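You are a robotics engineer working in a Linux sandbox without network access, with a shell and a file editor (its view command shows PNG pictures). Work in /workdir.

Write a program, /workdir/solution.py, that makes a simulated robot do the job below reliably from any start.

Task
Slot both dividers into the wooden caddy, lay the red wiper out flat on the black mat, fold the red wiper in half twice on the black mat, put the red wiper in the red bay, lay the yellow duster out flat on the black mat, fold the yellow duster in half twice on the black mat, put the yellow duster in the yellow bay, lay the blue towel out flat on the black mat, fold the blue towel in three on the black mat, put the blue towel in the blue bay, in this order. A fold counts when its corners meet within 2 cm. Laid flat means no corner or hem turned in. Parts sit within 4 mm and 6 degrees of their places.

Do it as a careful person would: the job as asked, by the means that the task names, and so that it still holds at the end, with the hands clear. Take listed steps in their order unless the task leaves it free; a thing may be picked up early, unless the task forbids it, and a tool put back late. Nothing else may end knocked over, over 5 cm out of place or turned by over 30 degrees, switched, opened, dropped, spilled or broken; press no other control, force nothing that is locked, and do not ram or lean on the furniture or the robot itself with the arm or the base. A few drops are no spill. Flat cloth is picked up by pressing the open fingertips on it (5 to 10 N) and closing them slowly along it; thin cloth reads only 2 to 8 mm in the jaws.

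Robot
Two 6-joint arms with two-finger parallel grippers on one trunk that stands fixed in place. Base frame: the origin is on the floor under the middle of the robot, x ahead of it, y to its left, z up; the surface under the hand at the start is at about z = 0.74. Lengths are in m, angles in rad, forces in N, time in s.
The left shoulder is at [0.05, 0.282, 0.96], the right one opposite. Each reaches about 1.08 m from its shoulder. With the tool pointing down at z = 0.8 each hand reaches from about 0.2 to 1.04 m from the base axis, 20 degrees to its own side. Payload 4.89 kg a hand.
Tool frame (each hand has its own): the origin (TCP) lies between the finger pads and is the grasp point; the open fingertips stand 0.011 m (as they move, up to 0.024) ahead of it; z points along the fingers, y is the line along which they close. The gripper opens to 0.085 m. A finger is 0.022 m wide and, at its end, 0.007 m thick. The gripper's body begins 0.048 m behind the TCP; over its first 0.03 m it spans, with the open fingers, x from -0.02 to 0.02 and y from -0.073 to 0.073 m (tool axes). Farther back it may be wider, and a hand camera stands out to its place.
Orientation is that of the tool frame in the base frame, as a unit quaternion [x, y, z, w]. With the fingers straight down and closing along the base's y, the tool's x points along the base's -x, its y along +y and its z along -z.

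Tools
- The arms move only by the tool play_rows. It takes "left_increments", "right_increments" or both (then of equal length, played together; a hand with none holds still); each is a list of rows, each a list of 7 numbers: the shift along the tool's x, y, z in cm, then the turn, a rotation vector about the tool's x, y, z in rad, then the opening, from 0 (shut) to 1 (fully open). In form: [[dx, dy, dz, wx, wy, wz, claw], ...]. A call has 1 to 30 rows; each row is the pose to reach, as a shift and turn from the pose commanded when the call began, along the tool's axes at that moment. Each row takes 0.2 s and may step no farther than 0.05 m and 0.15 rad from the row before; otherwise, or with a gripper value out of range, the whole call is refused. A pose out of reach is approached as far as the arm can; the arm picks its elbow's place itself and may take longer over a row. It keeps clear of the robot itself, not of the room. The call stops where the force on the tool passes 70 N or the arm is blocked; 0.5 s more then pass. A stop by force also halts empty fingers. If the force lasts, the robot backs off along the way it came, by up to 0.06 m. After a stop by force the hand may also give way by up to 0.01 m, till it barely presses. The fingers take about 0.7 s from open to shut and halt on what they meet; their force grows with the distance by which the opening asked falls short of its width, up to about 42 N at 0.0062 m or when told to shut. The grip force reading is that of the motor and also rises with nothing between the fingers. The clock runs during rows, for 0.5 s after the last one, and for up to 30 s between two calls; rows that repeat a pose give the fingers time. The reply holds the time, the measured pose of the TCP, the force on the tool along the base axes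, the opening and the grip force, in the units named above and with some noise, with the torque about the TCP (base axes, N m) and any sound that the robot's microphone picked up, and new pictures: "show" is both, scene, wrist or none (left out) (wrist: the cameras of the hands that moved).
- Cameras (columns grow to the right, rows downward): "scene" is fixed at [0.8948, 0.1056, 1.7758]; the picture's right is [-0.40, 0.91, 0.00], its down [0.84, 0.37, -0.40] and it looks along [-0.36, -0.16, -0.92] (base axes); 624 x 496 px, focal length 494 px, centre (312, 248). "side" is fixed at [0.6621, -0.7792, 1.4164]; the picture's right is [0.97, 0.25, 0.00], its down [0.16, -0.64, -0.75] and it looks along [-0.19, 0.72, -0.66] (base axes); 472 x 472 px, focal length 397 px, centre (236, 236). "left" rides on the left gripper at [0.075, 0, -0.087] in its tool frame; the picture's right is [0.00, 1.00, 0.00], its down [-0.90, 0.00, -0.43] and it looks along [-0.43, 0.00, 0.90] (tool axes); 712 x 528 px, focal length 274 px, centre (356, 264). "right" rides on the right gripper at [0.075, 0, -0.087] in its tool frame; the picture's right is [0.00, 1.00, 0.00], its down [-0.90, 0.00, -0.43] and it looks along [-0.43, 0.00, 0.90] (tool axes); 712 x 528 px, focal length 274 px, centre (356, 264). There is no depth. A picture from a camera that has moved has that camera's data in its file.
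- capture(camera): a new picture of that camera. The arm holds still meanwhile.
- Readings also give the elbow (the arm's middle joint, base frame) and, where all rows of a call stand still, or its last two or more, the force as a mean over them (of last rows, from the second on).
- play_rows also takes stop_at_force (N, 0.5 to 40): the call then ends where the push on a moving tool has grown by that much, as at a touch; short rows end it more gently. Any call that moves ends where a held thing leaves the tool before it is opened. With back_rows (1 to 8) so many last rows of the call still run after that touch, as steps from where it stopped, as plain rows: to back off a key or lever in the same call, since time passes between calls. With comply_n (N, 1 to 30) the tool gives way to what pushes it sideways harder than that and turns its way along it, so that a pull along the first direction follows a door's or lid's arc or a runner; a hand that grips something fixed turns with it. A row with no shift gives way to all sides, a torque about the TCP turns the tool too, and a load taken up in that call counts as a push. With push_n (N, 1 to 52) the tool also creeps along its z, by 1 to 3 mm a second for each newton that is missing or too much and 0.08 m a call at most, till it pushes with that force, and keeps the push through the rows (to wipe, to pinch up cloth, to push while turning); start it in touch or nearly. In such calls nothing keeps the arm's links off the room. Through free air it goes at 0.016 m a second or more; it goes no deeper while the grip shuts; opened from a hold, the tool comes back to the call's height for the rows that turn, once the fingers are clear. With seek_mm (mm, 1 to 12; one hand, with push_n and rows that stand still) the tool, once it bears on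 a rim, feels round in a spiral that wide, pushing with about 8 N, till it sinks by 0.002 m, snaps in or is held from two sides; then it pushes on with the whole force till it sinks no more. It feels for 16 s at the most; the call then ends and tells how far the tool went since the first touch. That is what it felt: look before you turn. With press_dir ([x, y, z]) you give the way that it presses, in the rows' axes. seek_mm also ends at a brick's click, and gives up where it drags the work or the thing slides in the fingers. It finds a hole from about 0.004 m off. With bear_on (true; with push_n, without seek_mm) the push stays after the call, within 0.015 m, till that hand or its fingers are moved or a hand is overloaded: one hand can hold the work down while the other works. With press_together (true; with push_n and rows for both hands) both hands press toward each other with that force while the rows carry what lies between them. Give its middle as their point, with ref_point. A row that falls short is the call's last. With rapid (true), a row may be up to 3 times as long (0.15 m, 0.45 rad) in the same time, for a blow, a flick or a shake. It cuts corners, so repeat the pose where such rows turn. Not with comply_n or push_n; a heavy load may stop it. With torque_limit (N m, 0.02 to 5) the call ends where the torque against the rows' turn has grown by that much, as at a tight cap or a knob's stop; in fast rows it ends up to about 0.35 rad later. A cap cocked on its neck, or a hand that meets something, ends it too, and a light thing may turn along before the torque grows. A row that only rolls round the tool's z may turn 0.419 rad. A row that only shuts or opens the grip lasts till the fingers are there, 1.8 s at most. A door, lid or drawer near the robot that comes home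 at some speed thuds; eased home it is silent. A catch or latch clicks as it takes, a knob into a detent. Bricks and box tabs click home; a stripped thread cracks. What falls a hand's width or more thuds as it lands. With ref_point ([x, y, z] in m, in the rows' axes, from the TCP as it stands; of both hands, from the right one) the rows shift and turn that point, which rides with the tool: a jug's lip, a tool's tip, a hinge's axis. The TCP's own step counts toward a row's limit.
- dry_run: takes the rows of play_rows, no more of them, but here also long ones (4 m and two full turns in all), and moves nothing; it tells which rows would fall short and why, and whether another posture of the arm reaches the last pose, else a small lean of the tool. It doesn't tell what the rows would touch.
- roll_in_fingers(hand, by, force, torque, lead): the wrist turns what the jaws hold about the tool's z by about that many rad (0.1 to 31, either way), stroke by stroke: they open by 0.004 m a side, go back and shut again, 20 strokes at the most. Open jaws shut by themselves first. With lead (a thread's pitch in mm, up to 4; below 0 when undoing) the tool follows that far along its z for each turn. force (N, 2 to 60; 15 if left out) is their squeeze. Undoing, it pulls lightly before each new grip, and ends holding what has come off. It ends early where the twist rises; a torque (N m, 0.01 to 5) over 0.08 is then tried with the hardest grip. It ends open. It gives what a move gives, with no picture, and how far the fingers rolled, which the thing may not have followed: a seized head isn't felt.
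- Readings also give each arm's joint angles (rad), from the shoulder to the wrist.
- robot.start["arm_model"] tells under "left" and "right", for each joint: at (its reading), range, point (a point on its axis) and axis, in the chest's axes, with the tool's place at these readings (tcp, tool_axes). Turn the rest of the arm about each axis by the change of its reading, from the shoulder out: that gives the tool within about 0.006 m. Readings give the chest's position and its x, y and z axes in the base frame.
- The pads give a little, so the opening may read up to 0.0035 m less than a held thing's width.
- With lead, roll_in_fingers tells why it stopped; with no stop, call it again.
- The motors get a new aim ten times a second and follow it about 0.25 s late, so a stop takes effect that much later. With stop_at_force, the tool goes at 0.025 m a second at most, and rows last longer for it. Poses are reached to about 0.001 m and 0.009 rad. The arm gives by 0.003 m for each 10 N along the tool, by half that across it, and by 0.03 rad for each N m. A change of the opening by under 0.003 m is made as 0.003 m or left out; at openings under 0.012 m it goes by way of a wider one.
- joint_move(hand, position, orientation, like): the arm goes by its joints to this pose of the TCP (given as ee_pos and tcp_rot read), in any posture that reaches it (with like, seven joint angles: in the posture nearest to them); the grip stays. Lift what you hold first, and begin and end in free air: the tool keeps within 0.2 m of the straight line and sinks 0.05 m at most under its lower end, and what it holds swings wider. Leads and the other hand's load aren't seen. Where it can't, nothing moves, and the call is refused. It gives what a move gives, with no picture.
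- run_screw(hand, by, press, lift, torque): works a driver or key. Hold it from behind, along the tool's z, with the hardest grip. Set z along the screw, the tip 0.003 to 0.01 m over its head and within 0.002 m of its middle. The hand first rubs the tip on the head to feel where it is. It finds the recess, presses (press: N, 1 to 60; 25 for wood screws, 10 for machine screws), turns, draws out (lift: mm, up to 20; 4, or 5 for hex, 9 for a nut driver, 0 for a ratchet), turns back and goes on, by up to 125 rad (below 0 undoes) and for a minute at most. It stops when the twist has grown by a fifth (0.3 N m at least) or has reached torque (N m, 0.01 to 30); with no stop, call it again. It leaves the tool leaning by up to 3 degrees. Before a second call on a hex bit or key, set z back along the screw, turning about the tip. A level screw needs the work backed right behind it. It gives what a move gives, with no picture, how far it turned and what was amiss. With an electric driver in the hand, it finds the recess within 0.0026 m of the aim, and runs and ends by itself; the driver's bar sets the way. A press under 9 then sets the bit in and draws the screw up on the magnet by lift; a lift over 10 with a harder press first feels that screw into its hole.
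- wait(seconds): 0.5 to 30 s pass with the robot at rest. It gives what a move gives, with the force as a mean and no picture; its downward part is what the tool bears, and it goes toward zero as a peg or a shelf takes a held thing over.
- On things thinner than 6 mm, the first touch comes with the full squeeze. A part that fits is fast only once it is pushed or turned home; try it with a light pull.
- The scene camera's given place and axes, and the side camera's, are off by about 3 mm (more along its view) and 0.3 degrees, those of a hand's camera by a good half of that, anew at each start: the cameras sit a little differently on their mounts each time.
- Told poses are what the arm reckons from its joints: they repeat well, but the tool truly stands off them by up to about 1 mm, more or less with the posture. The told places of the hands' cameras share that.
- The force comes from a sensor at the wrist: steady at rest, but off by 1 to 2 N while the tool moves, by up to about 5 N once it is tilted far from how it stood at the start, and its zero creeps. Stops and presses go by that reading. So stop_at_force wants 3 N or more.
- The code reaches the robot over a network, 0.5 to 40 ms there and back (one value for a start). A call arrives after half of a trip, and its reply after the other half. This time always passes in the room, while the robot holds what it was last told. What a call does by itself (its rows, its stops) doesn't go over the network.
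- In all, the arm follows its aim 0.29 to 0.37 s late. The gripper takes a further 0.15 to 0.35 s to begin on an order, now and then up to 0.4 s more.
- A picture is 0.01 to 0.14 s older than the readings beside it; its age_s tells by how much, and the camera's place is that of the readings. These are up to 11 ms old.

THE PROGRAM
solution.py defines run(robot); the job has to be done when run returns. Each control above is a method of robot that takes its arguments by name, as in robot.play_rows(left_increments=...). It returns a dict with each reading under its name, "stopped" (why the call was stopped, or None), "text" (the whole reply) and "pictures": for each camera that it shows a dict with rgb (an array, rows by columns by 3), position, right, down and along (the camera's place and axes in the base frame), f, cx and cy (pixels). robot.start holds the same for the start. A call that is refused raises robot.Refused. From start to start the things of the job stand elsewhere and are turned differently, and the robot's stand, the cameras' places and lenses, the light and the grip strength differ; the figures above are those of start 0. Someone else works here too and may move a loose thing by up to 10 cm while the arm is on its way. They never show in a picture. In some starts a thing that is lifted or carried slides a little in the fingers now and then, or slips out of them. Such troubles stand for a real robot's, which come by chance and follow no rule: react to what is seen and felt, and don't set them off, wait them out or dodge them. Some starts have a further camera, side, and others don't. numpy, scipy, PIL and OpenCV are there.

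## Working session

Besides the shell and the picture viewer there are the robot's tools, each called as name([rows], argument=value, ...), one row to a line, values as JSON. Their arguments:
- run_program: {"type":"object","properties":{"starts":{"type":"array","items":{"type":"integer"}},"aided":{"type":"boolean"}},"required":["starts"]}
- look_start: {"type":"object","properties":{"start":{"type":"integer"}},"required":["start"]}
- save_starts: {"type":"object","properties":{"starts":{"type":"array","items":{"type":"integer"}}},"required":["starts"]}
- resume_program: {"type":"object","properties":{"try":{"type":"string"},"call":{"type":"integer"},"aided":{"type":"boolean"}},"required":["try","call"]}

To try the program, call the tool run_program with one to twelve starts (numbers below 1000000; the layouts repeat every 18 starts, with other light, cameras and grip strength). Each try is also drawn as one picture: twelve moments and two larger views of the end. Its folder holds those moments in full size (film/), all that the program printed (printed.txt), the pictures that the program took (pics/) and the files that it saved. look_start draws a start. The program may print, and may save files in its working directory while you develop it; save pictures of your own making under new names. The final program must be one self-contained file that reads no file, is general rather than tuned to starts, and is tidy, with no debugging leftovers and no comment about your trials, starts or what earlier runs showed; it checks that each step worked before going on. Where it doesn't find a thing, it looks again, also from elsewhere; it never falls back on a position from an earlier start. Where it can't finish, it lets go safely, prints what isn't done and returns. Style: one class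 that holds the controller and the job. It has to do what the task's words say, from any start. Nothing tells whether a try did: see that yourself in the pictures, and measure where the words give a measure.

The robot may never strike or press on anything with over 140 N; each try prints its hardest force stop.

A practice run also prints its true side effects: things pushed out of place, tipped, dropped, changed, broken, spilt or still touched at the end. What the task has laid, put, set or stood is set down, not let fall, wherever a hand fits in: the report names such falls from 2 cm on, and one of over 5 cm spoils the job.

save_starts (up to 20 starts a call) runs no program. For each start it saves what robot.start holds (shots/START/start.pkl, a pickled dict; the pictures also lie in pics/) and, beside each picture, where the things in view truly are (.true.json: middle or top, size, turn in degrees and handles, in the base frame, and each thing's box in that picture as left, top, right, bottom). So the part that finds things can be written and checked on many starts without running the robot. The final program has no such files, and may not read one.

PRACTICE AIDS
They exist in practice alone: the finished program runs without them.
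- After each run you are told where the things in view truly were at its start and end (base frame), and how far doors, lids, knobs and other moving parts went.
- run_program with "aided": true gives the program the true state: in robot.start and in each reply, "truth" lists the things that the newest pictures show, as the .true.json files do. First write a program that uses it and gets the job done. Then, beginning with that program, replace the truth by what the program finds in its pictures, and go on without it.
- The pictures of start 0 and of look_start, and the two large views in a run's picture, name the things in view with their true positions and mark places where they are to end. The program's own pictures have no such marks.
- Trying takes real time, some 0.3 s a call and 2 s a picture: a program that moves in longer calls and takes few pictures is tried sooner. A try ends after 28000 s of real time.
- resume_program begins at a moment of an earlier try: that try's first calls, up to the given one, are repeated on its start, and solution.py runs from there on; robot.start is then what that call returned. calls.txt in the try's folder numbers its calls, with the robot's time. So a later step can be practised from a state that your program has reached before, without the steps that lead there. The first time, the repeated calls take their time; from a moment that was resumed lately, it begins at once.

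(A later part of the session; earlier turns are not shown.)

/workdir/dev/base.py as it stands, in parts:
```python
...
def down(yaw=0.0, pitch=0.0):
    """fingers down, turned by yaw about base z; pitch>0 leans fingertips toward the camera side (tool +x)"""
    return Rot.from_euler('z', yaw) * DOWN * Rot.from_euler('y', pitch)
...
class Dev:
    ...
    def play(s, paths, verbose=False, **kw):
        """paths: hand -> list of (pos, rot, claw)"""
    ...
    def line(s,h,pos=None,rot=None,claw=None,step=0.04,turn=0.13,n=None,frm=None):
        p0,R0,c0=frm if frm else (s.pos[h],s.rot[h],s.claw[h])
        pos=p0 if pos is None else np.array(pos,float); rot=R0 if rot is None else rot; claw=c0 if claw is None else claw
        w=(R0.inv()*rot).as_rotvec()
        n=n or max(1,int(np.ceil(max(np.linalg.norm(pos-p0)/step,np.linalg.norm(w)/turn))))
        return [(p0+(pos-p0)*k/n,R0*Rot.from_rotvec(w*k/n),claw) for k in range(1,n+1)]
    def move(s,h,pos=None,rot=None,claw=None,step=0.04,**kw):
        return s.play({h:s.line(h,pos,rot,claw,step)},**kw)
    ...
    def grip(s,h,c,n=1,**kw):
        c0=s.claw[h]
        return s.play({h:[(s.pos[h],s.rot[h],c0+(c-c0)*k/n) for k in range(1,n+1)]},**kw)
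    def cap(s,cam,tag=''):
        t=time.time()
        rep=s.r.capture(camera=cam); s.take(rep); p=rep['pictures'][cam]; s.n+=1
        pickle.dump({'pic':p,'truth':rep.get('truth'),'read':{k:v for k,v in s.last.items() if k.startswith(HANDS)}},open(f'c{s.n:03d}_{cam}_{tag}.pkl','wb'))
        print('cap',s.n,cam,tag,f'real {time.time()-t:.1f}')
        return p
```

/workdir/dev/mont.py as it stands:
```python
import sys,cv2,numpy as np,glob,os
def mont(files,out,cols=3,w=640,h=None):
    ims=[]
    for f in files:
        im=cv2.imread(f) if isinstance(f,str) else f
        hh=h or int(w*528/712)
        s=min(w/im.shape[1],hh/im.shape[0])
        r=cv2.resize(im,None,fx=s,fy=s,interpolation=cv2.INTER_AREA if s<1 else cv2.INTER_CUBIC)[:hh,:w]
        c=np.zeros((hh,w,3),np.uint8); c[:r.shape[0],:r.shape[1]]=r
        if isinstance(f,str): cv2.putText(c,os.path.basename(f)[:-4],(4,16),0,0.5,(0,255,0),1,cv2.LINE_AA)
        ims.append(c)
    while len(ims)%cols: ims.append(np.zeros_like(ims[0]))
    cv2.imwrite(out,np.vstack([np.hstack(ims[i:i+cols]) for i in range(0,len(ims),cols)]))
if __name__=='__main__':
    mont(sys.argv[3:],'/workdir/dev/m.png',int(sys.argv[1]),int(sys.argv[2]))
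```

View /workdir/dev/m.png

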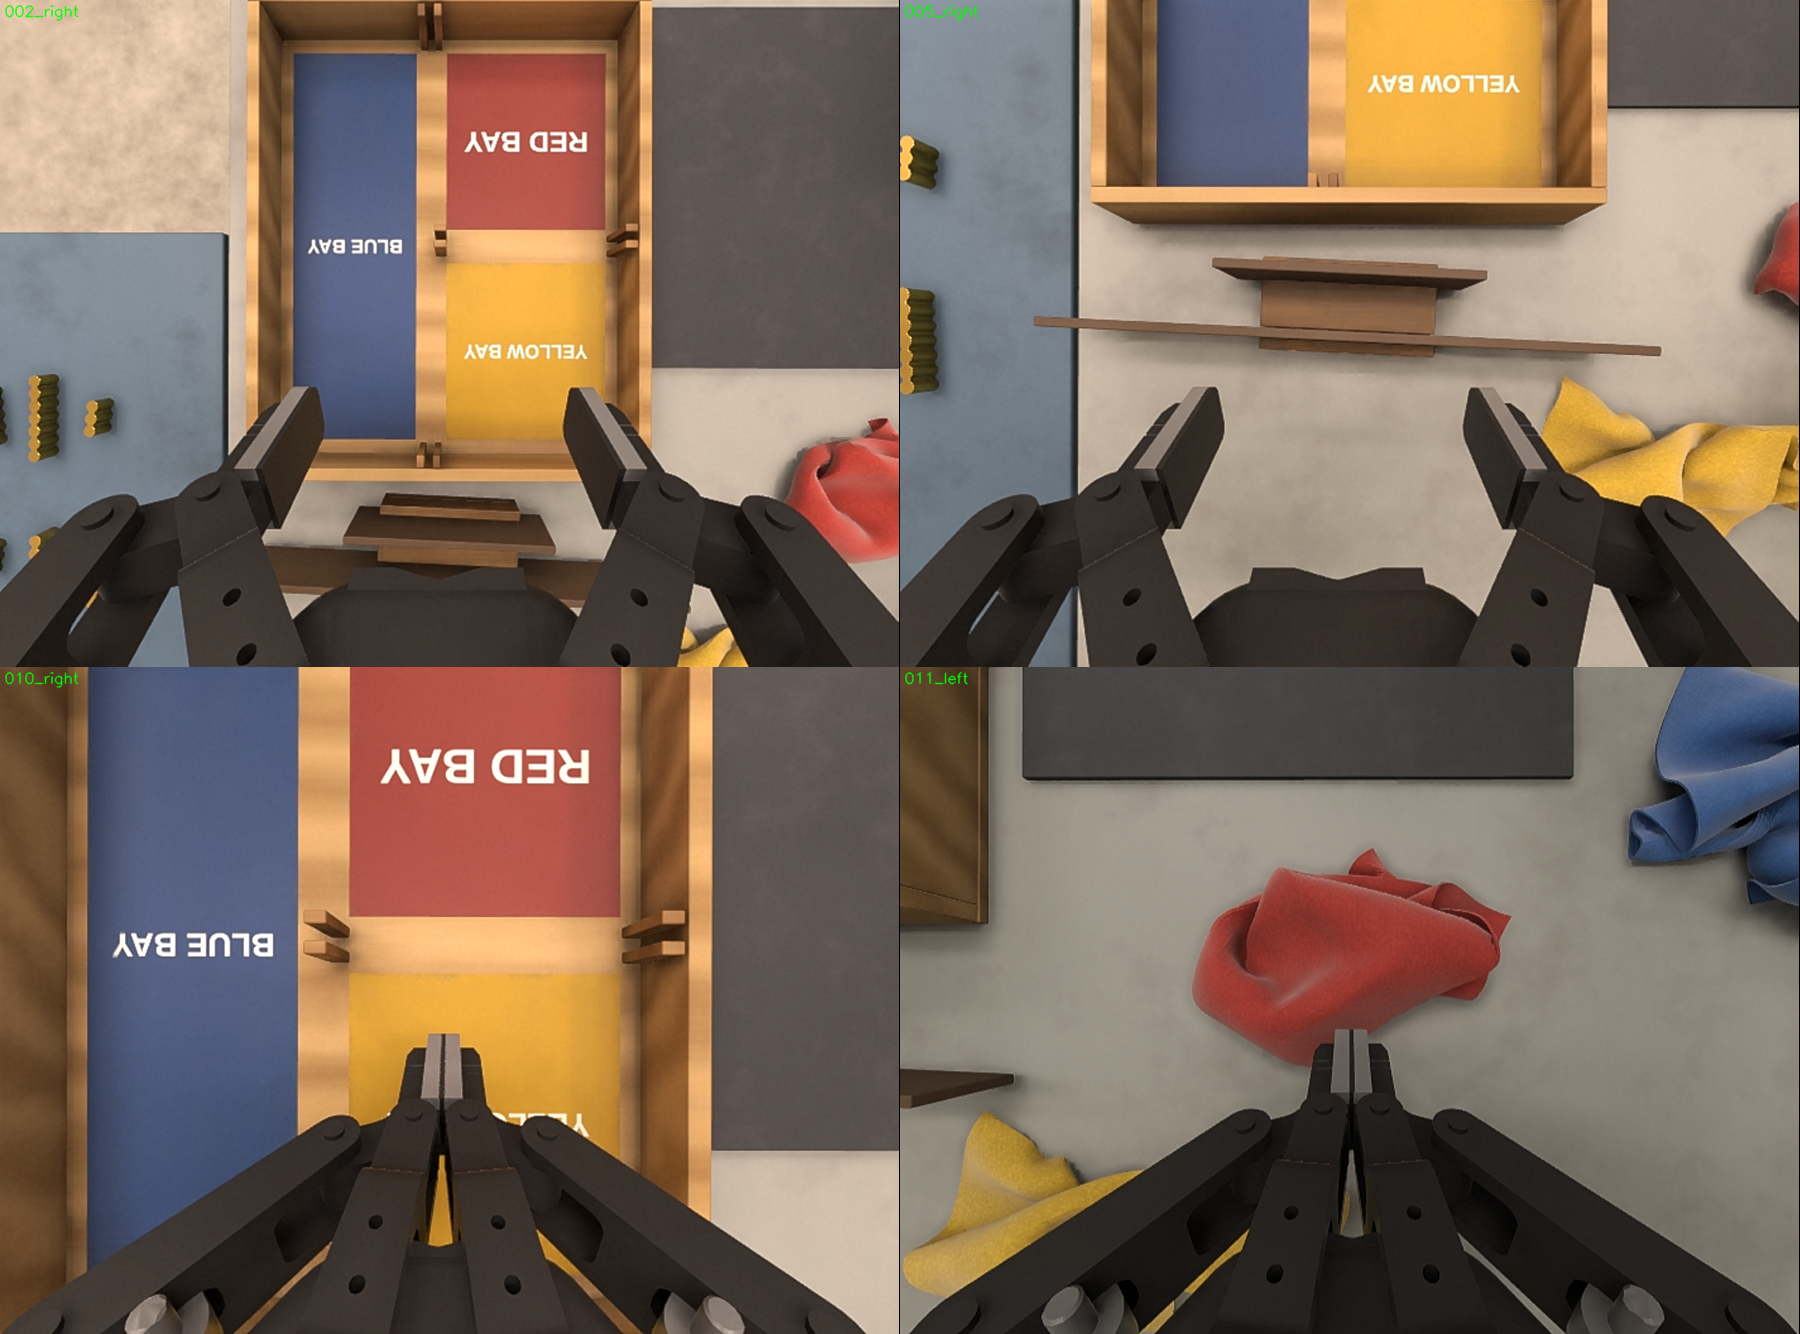

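```bash
cd /workdir && cat >> dev/base.py <<'EOF'
    def pinch(s,h,xy,rot,z=0.74,op=0.35,F=7,n=6):
        s.move(h,[xy[0],xy[1],z+0.08],rot,op)
        s.move(h,[xy[0],xy[1],z+0.032])
        s.move(h,[xy[0],xy[1],z+0.005],step=0.004,stop_at_force=4)
        s.play({h:[(s.pos[h],rot,op)]*2+[(s.pos[h],rot,op*(1-k/n)) for k in range(1,n+1)]+[(s.pos[h],rot,0)]},push_n=F)
    def cl(s,name):
        t=s.T[name]; print('   ',{k:v for k,v in t.items() if k not in('box','corners')}); return np.array(t['own_corners'])
def camat(x,y,z,R): return np.array([x,y,z])-R.apply([0.075,0,-0.087])
P=0.445
EOF
cat > dev/e2.py <<'EOF'
def run(robot):
    d=Dev(robot)
    name='blue towel'
    c=d.cl(name)[3]; m=np.array(d.T[name]['centre']); u=(m-c)[:2]; u/=np.linalg.norm(u)
    yaw=np.arctan2(u[1],u[0])
    d.pinch('left',c[:2]+u*0.02,down(yaw))
    d.cap('left')
    d.move('left',d.pos['left']+[0,0,0.1])
    d.cap('left'); d.cap('side')
    d.move('left',[0.55,0.25,1.25])
    Rh=Rot.from_matrix(np.array([[0,0,1],[1,0,0],[0,1,0]]).T)
    d.move('right',[0.5,-0.15,1.05],down(np.pi/2,0.0))
    d.move('right',[0.55,-0.1,1.05],down(np.pi/2,-1.12))
    d.cap('right'); d.cl(name); d.cap('side'); d.cap('left'); d.cap('scene')
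    for k in range(3):
        d.move('left',rot=Rot.from_euler('z',-0.8)*d.rot['left'])
        d.cap('right'); d.cl(name)
    for k in range(3):
        robot.wait(seconds=0.5)
        d.cap('right'); d.cl(name)
EOF
cat dev/base.py dev/e2.py > solution.py
```

```text
(no output)
```

run_program(starts=[0], aided=true)

```text
start 0: the program ran to its end; ended at 28 s after 27 calls; force stops 0; side effects: wp towel is still touched; picture: runs/003_start0/film.png
truly, at the start (base frame, m): long divider middle [0.747, -0.226, 0.772], turned -93.0 degrees; short divider middle [0.707, -0.224, 0.772], turned -93.0 degrees; red wiper middle [0.679, 0.157, 0.757], its own corners [[0.66, 0.254, 0.741], [0.626, 0.16, 0.741], [0.69, 0.133, 0.756], [0.663, 0.202, 0.76]], 22% lying open; black mat top [0.412, 0.125, 0.744], turned -90.0 degrees; red bay top [0.372, -0.155, 0.746], turned -90.0 degrees; yellow duster middle [0.84, 0.041, 0.757], its own corners [[0.856, 0.148, 0.744], [0.843, 0.069, 0.741], [0.777, -0.064, 0.741], [0.908, 0.047, 0.741]], 27% lying open; yellow bay top [0.562, -0.155, 0.746], turned -90.0 degrees; blue towel middle [0.606, 0.414, 0.757], its own corners [[0.647, 0.501, 0.741], [0.653, 0.398, 0.741], [0.601, 0.326, 0.741], [0.5, 0.364, 0.741]], 27% lying open; blue bay top [0.467, -0.31, 0.746], turned -90.0 degrees; wooden caddy middle [0.467, -0.225, 0.762], turned -90.0 degrees; divider rest middle [0.727, -0.225, 0.752], turned -93.0 degrees; red scrap tray middle [0.627, 0.565, 0.756], turned -90.0 degrees
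truly, at the end (base frame, m): long divider middle [0.747, -0.226, 0.772], turned -93.0 degrees; short divider middle [0.707, -0.224, 0.772], turned -93.0 degrees; red wiper middle [0.679, 0.157, 0.757], its own corners [[0.66, 0.254, 0.741], [0.626, 0.16, 0.741], [0.69, 0.133, 0.756], [0.663, 0.202, 0.76]], 22% lying open; black mat top [0.412, 0.125, 0.744], turned -90.0 degrees; red bay top [0.372, -0.155, 0.746], turned -90.0 degrees; yellow duster middle [0.84, 0.041, 0.757], its own corners [[0.856, 0.148, 0.744], [0.843, 0.069, 0.741], [0.777, -0.064, 0.741], [0.908, 0.047, 0.741]], 27% lying open; yellow bay top [0.562, -0.155, 0.746], turned -90.0 degrees; blue towel middle [0.539, 0.23, 1.07], its own corners [[0.541, 0.242, 0.992], [0.527, 0.19, 0.907], [0.553, 0.251, 1.017], [0.569, 0.242, 1.208]], 17% lying open; blue bay top [0.467, -0.31, 0.746], turned -90.0 degrees; wooden caddy middle [0.467, -0.225, 0.762], turned -90.0 degrees; divider rest middle [0.727, -0.225, 0.752], turned -93.0 degrees
[0.5183 0.3717 0.8623] err [-0.2 -1.  -3.2] 0.004 F [-0.3, 0.1, -0.6] open 0.0016 g 41.6 stop None
cap 2 left  real 0.7
cap 3 side  real 0.4
[12.8 real 6.3] left [0.5506 0.2485 1.2471] err [ 0.6 -1.5 -2.9] 0.004 F [-0.3, 0.3, -0.6] open 0.0016 g 41.8 stop None
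[16.1 real 6.9] right [ 0.5001 -0.1499  1.0493] err [ 0.1  0.1 -0.7] 0.005 F [0.1, -0.3, -0.2] open 0.0852 g 0.1 stop None
[18.6 real 5.5] right [ 0.5499 -0.1     1.0498] err [-0.1  0.  -0.2] 0.005 F [-0.3, -1.0, -0.7] open 0.0852 g 0.1 stop None
cap 4 right  real 1.0
    {'name': 'blue towel', 'centre': [0.569, 0.255, 1.07], 'top_z': 1.231, 'own_corners': [[0.553, 0.249, 0.993], [0.606, 0.277, 0.907], [0.542, 0.25, 1.016], [0.535, 0.252, 1.211]], 'lies_open': 0.17}
cap 5 side  real 0.5
cap 6 left  real 0.6
cap 7 scene  real 0.6
[20.8 real 4.3] left [0.551  0.2485 1.2467] err [ 1.  -1.5 -3.3] 0.003 F [-0.5, -0.2, -0.2] open 0.0016 g 42.1 stop None
cap 8 right  real 0.7
    {'name': 'blue towel', 'centre': [0.568, 0.239, 1.07], 'top_z': 1.231, 'own_corners': [[0.559, 0.241, 0.992], [0.606, 0.224, 0.907], [0.552, 0.253, 1.018], [0.55, 0.265, 1.209]], 'lies_open': 0.16}
[23.0 real 3.9] left [0.5511 0.2485 1.247 ] err [ 1.1 -1.5 -3. ] 0.004 F [0.2, 0.5, -0.5] open 0.0016 g 41.5 stop None
cap 9 right  real 0.7
    {'name': 'blue towel', 'centre': [0.555, 0.226, 1.071], 'top_z': 1.231, 'own_corners': [[0.546, 0.242, 0.992], [0.57, 0.186, 0.908], [0.551, 0.255, 1.018], [0.566, 0.258, 1.209]], 'lies_open': 0.17}
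[25.1 real 3.8] left [0.5511 0.2485 1.2466] err [ 1.1 -1.5 -3.4] 0.006 F [-0.2, 0.0, -0.1] open 0.0016 g 41.4 stop None
cap 10 right  real 0.9
    {'name': 'blue towel', 'centre': [0.539, 0.229, 1.07], 'top_z': 1.231, 'own_corners': [[0.54, 0.242, 0.992], [0.523, 0.187, 0.907], [0.553, 0.25, 1.017], [0.569, 0.242, 1.208]], 'lies_open': 0.17}
cap 11 right  real 0.7
    {'name': 'blue towel', 'centre': [0.54, 0.228, 1.07], 'top_z': 1.231, 'own_corners': [[0.54, 0.241, 0.992], [0.533, 0.185, 0.907], [0.552, 0.25, 1.017], [0.569, 0.242, 1.209]], 'lies_open': 0.16}
cap 12 right  real 0.7
    {'name': 'blue towel', 'centre': [0.541, 0.23, 1.07], 'top_z': 1.231, 'own_corners': [[0.541, 0.24, 0.992], [0.531, 0.188, 0.907], [0.553, 0.249, 1.017], [0.569, 0.242, 1.209]], 'lies_open': 0.17}
cap 13 right  real 0.7
    {'name': 'blue towel', 'centre': [0.539, 0.23, 1.07], 'top_z': 1.231, 'own_corners': [[0.541, 0.242, 0.992], [0.527, 0.19, 0.907], [0.553, 0.251, 1.017], [0.569, 0.242, 1.208]], 'lies_open': 0.17}
```

```bash
cd /workdir; head -12 runs/003_start0/printed.txt; P=runs/003_start0/pics; python3 dev/mont.py 4 480 $(ls $P/*.png | tail -n +5 | head -12)
```

```text
    {'name': 'blue towel', 'centre': [0.606, 0.414, 0.757], 'top_z': 0.789, 'own_corners': [[0.647, 0.501, 0.741], [0.653, 0.398, 0.741], [0.601, 0.326, 0.741], [0.5, 0.364, 0.741]], 'lies_open': 0.27}
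[1.9 real 1.0] left [0.5178 0.3726 0.8204] err [-0.3  0.1  0.4] 0.003 F [0.3, 0.2, -0.5] open 0.0304 g 0.1 stop None
[3.0 real 0.9] left [0.518  0.3725 0.7723] err [-0.1 -0.   0.3] 0.004 F [0.1, 0.0, 0.3] open 0.0304 g 0.2 stop None
[4.4 real 2.1] left [0.5181 0.3728 0.7652] err [ 0.   0.3 20.2] 0.005 F [-0.5, 0.2, 1.3] open 0.0304 g 0.0 stop stopped in row 4 (left hand): the force on the tool changed by as much as was asked; the commanded pose now lies on the row's line, as far along as the tool got
[8.5 real 7.1] left [0.5185 0.3727 0.7655] err [ 0.4 -0.1  0.3] 0.008 F [0.9, -0.9, 6.9] open 0.0016 g 41.9 stop None
cap 1 left  real 1.0
[9.8 real 2.6] left [0.5183 0.3717 0.8623] err [-0.2 -1.  -3.2] 0.004 F [-0.3, 0.1, -0.6] open 0.0016 g 41.6 stop None
cap 2 left  real 0.7
cap 3 side  real 0.4
[12.8 real 6.3] left [0.5506 0.2485 1.2471] err [ 0.6 -1.5 -2.9] 0.004 F [-0.3, 0.3, -0.6] open 0.0016 g 41.8 stop None
[16.1 real 6.9] right [ 0.5001 -0.1499  1.0493] err [ 0.1  0.1 -0.7] 0.005 F [0.1, -0.3, -0.2] open 0.0852 g 0.1 stop None
[18.6 real 5.5] right [ 0.5499 -0.1     1.0498] err [-0.1  0.  -0.2] 0.005 F [-0.3, -1.0, -0.7] open 0.0852 g 0.1 stop None
```

View /workdir/dev/m.png

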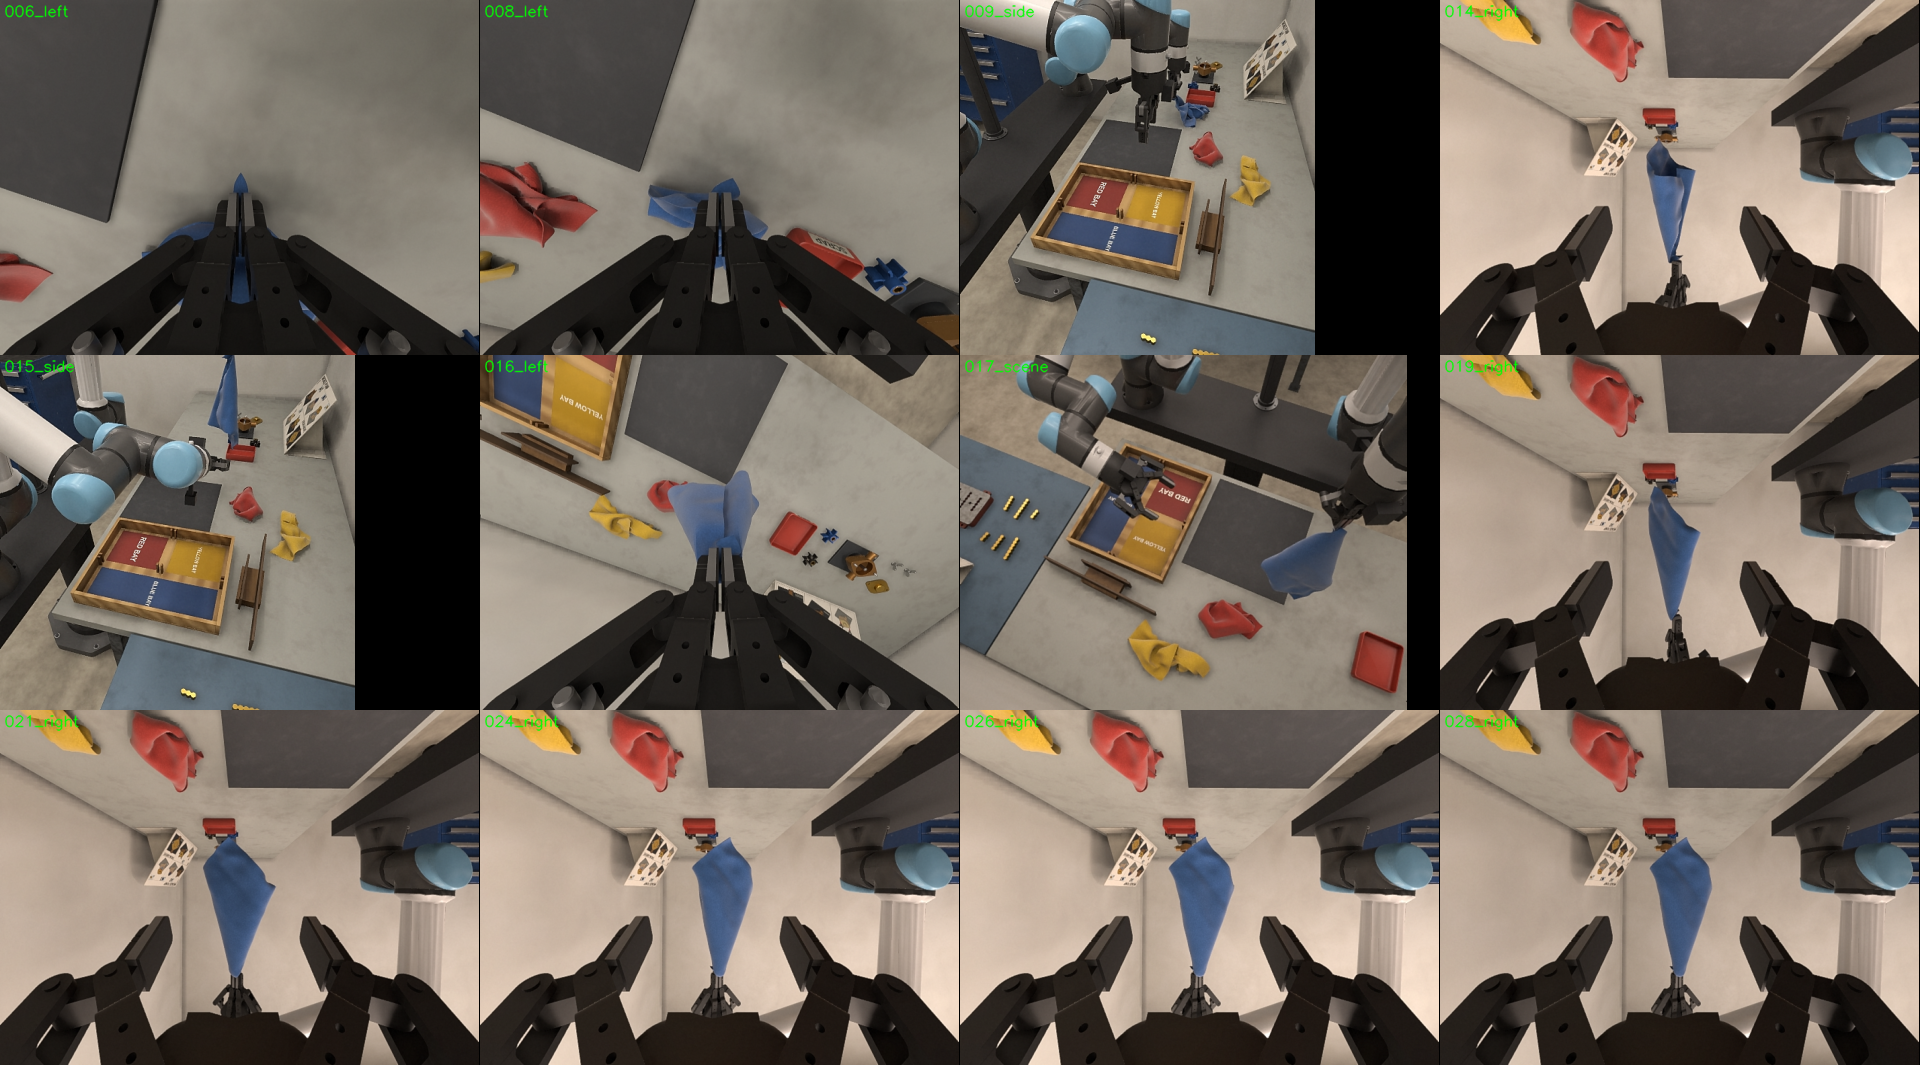

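```bash
cd /workdir && python3 - <<'EOF' >> dev/base.py
import pickle
print("STARTS="+str([pickle.load(open(f'shots/{s}/start.pkl','rb'))['left_ee_pos'] for s in range(18)]))
print('''def startno(robot): return int(np.argmin(np.linalg.norm(np.array(STARTS)-robot.start['left_ee_pos'],axis=1)))
def wrap(a): return (a+np.pi)%(2*np.pi)-np.pi
def chain(d,h,pts,step=0.04):
    out=[]; frm=(d.pos[h],d.rot[h],d.claw[h])
    for p in pts:
        if isinstance(p,tuple): out+=d.line(h,*p,step=step,frm=frm)
        else: out+=d.line(h,p,step=step,frm=frm)
        frm=out[-1]
    return out
''')
EOF
cat > dev/e3.py <<'EOF'
def run(robot):
    d=Dev(robot); k=startno(robot)
    name=['red wiper','blue towel'][k//3%2]
    C=d.cl(name); m=np.array(d.T[name]['centre']); c=C[np.argmax(np.linalg.norm(C-m,axis=1))]
    if name=='blue towel': c=C[3]
    u=(m-c)[:2]; u/=np.linalg.norm(u)
    mat=np.array(d.T['black mat']['top'])
    yaw=np.arctan2(u[1],u[0]); flip=0
    if abs(yaw)>np.pi/2: yaw=wrap(yaw+np.pi); flip=np.pi
    d.move('right',[0.4,-0.45,1.05])
    d.pinch('left',c[:2]+u*0.02,down(yaw))
    d.move('left',d.pos['left']+[0,0,0.38])
    trail=[-np.pi/2,np.pi/2,0][k%3]
    y2=wrap(trail+flip)
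    if abs(y2)>2: y2=0
    d.move('left',mat+[0,-0.12,0.39],down(y2))
    d.cap('side'); d.cl(name)
    d.play({'left':chain(d,'left',[mat+[0,0.24,0.04],mat+[0,0.27,0.03]],0.03)})
    d.cap('side'); d.cl(name)
    d.grip('left',0.4)
    R=down(0,P)
    d.play({'left':chain(d,'left',[d.pos['left']+[0,0,0.1],(camat(mat[0]+0.05,mat[1]+0.1,1.02,R),R,1)])})
    d.cap('left'); d.cl(name)
EOF
cat dev/base.py dev/e3.py > solution.py
```

```text
(no output)
```

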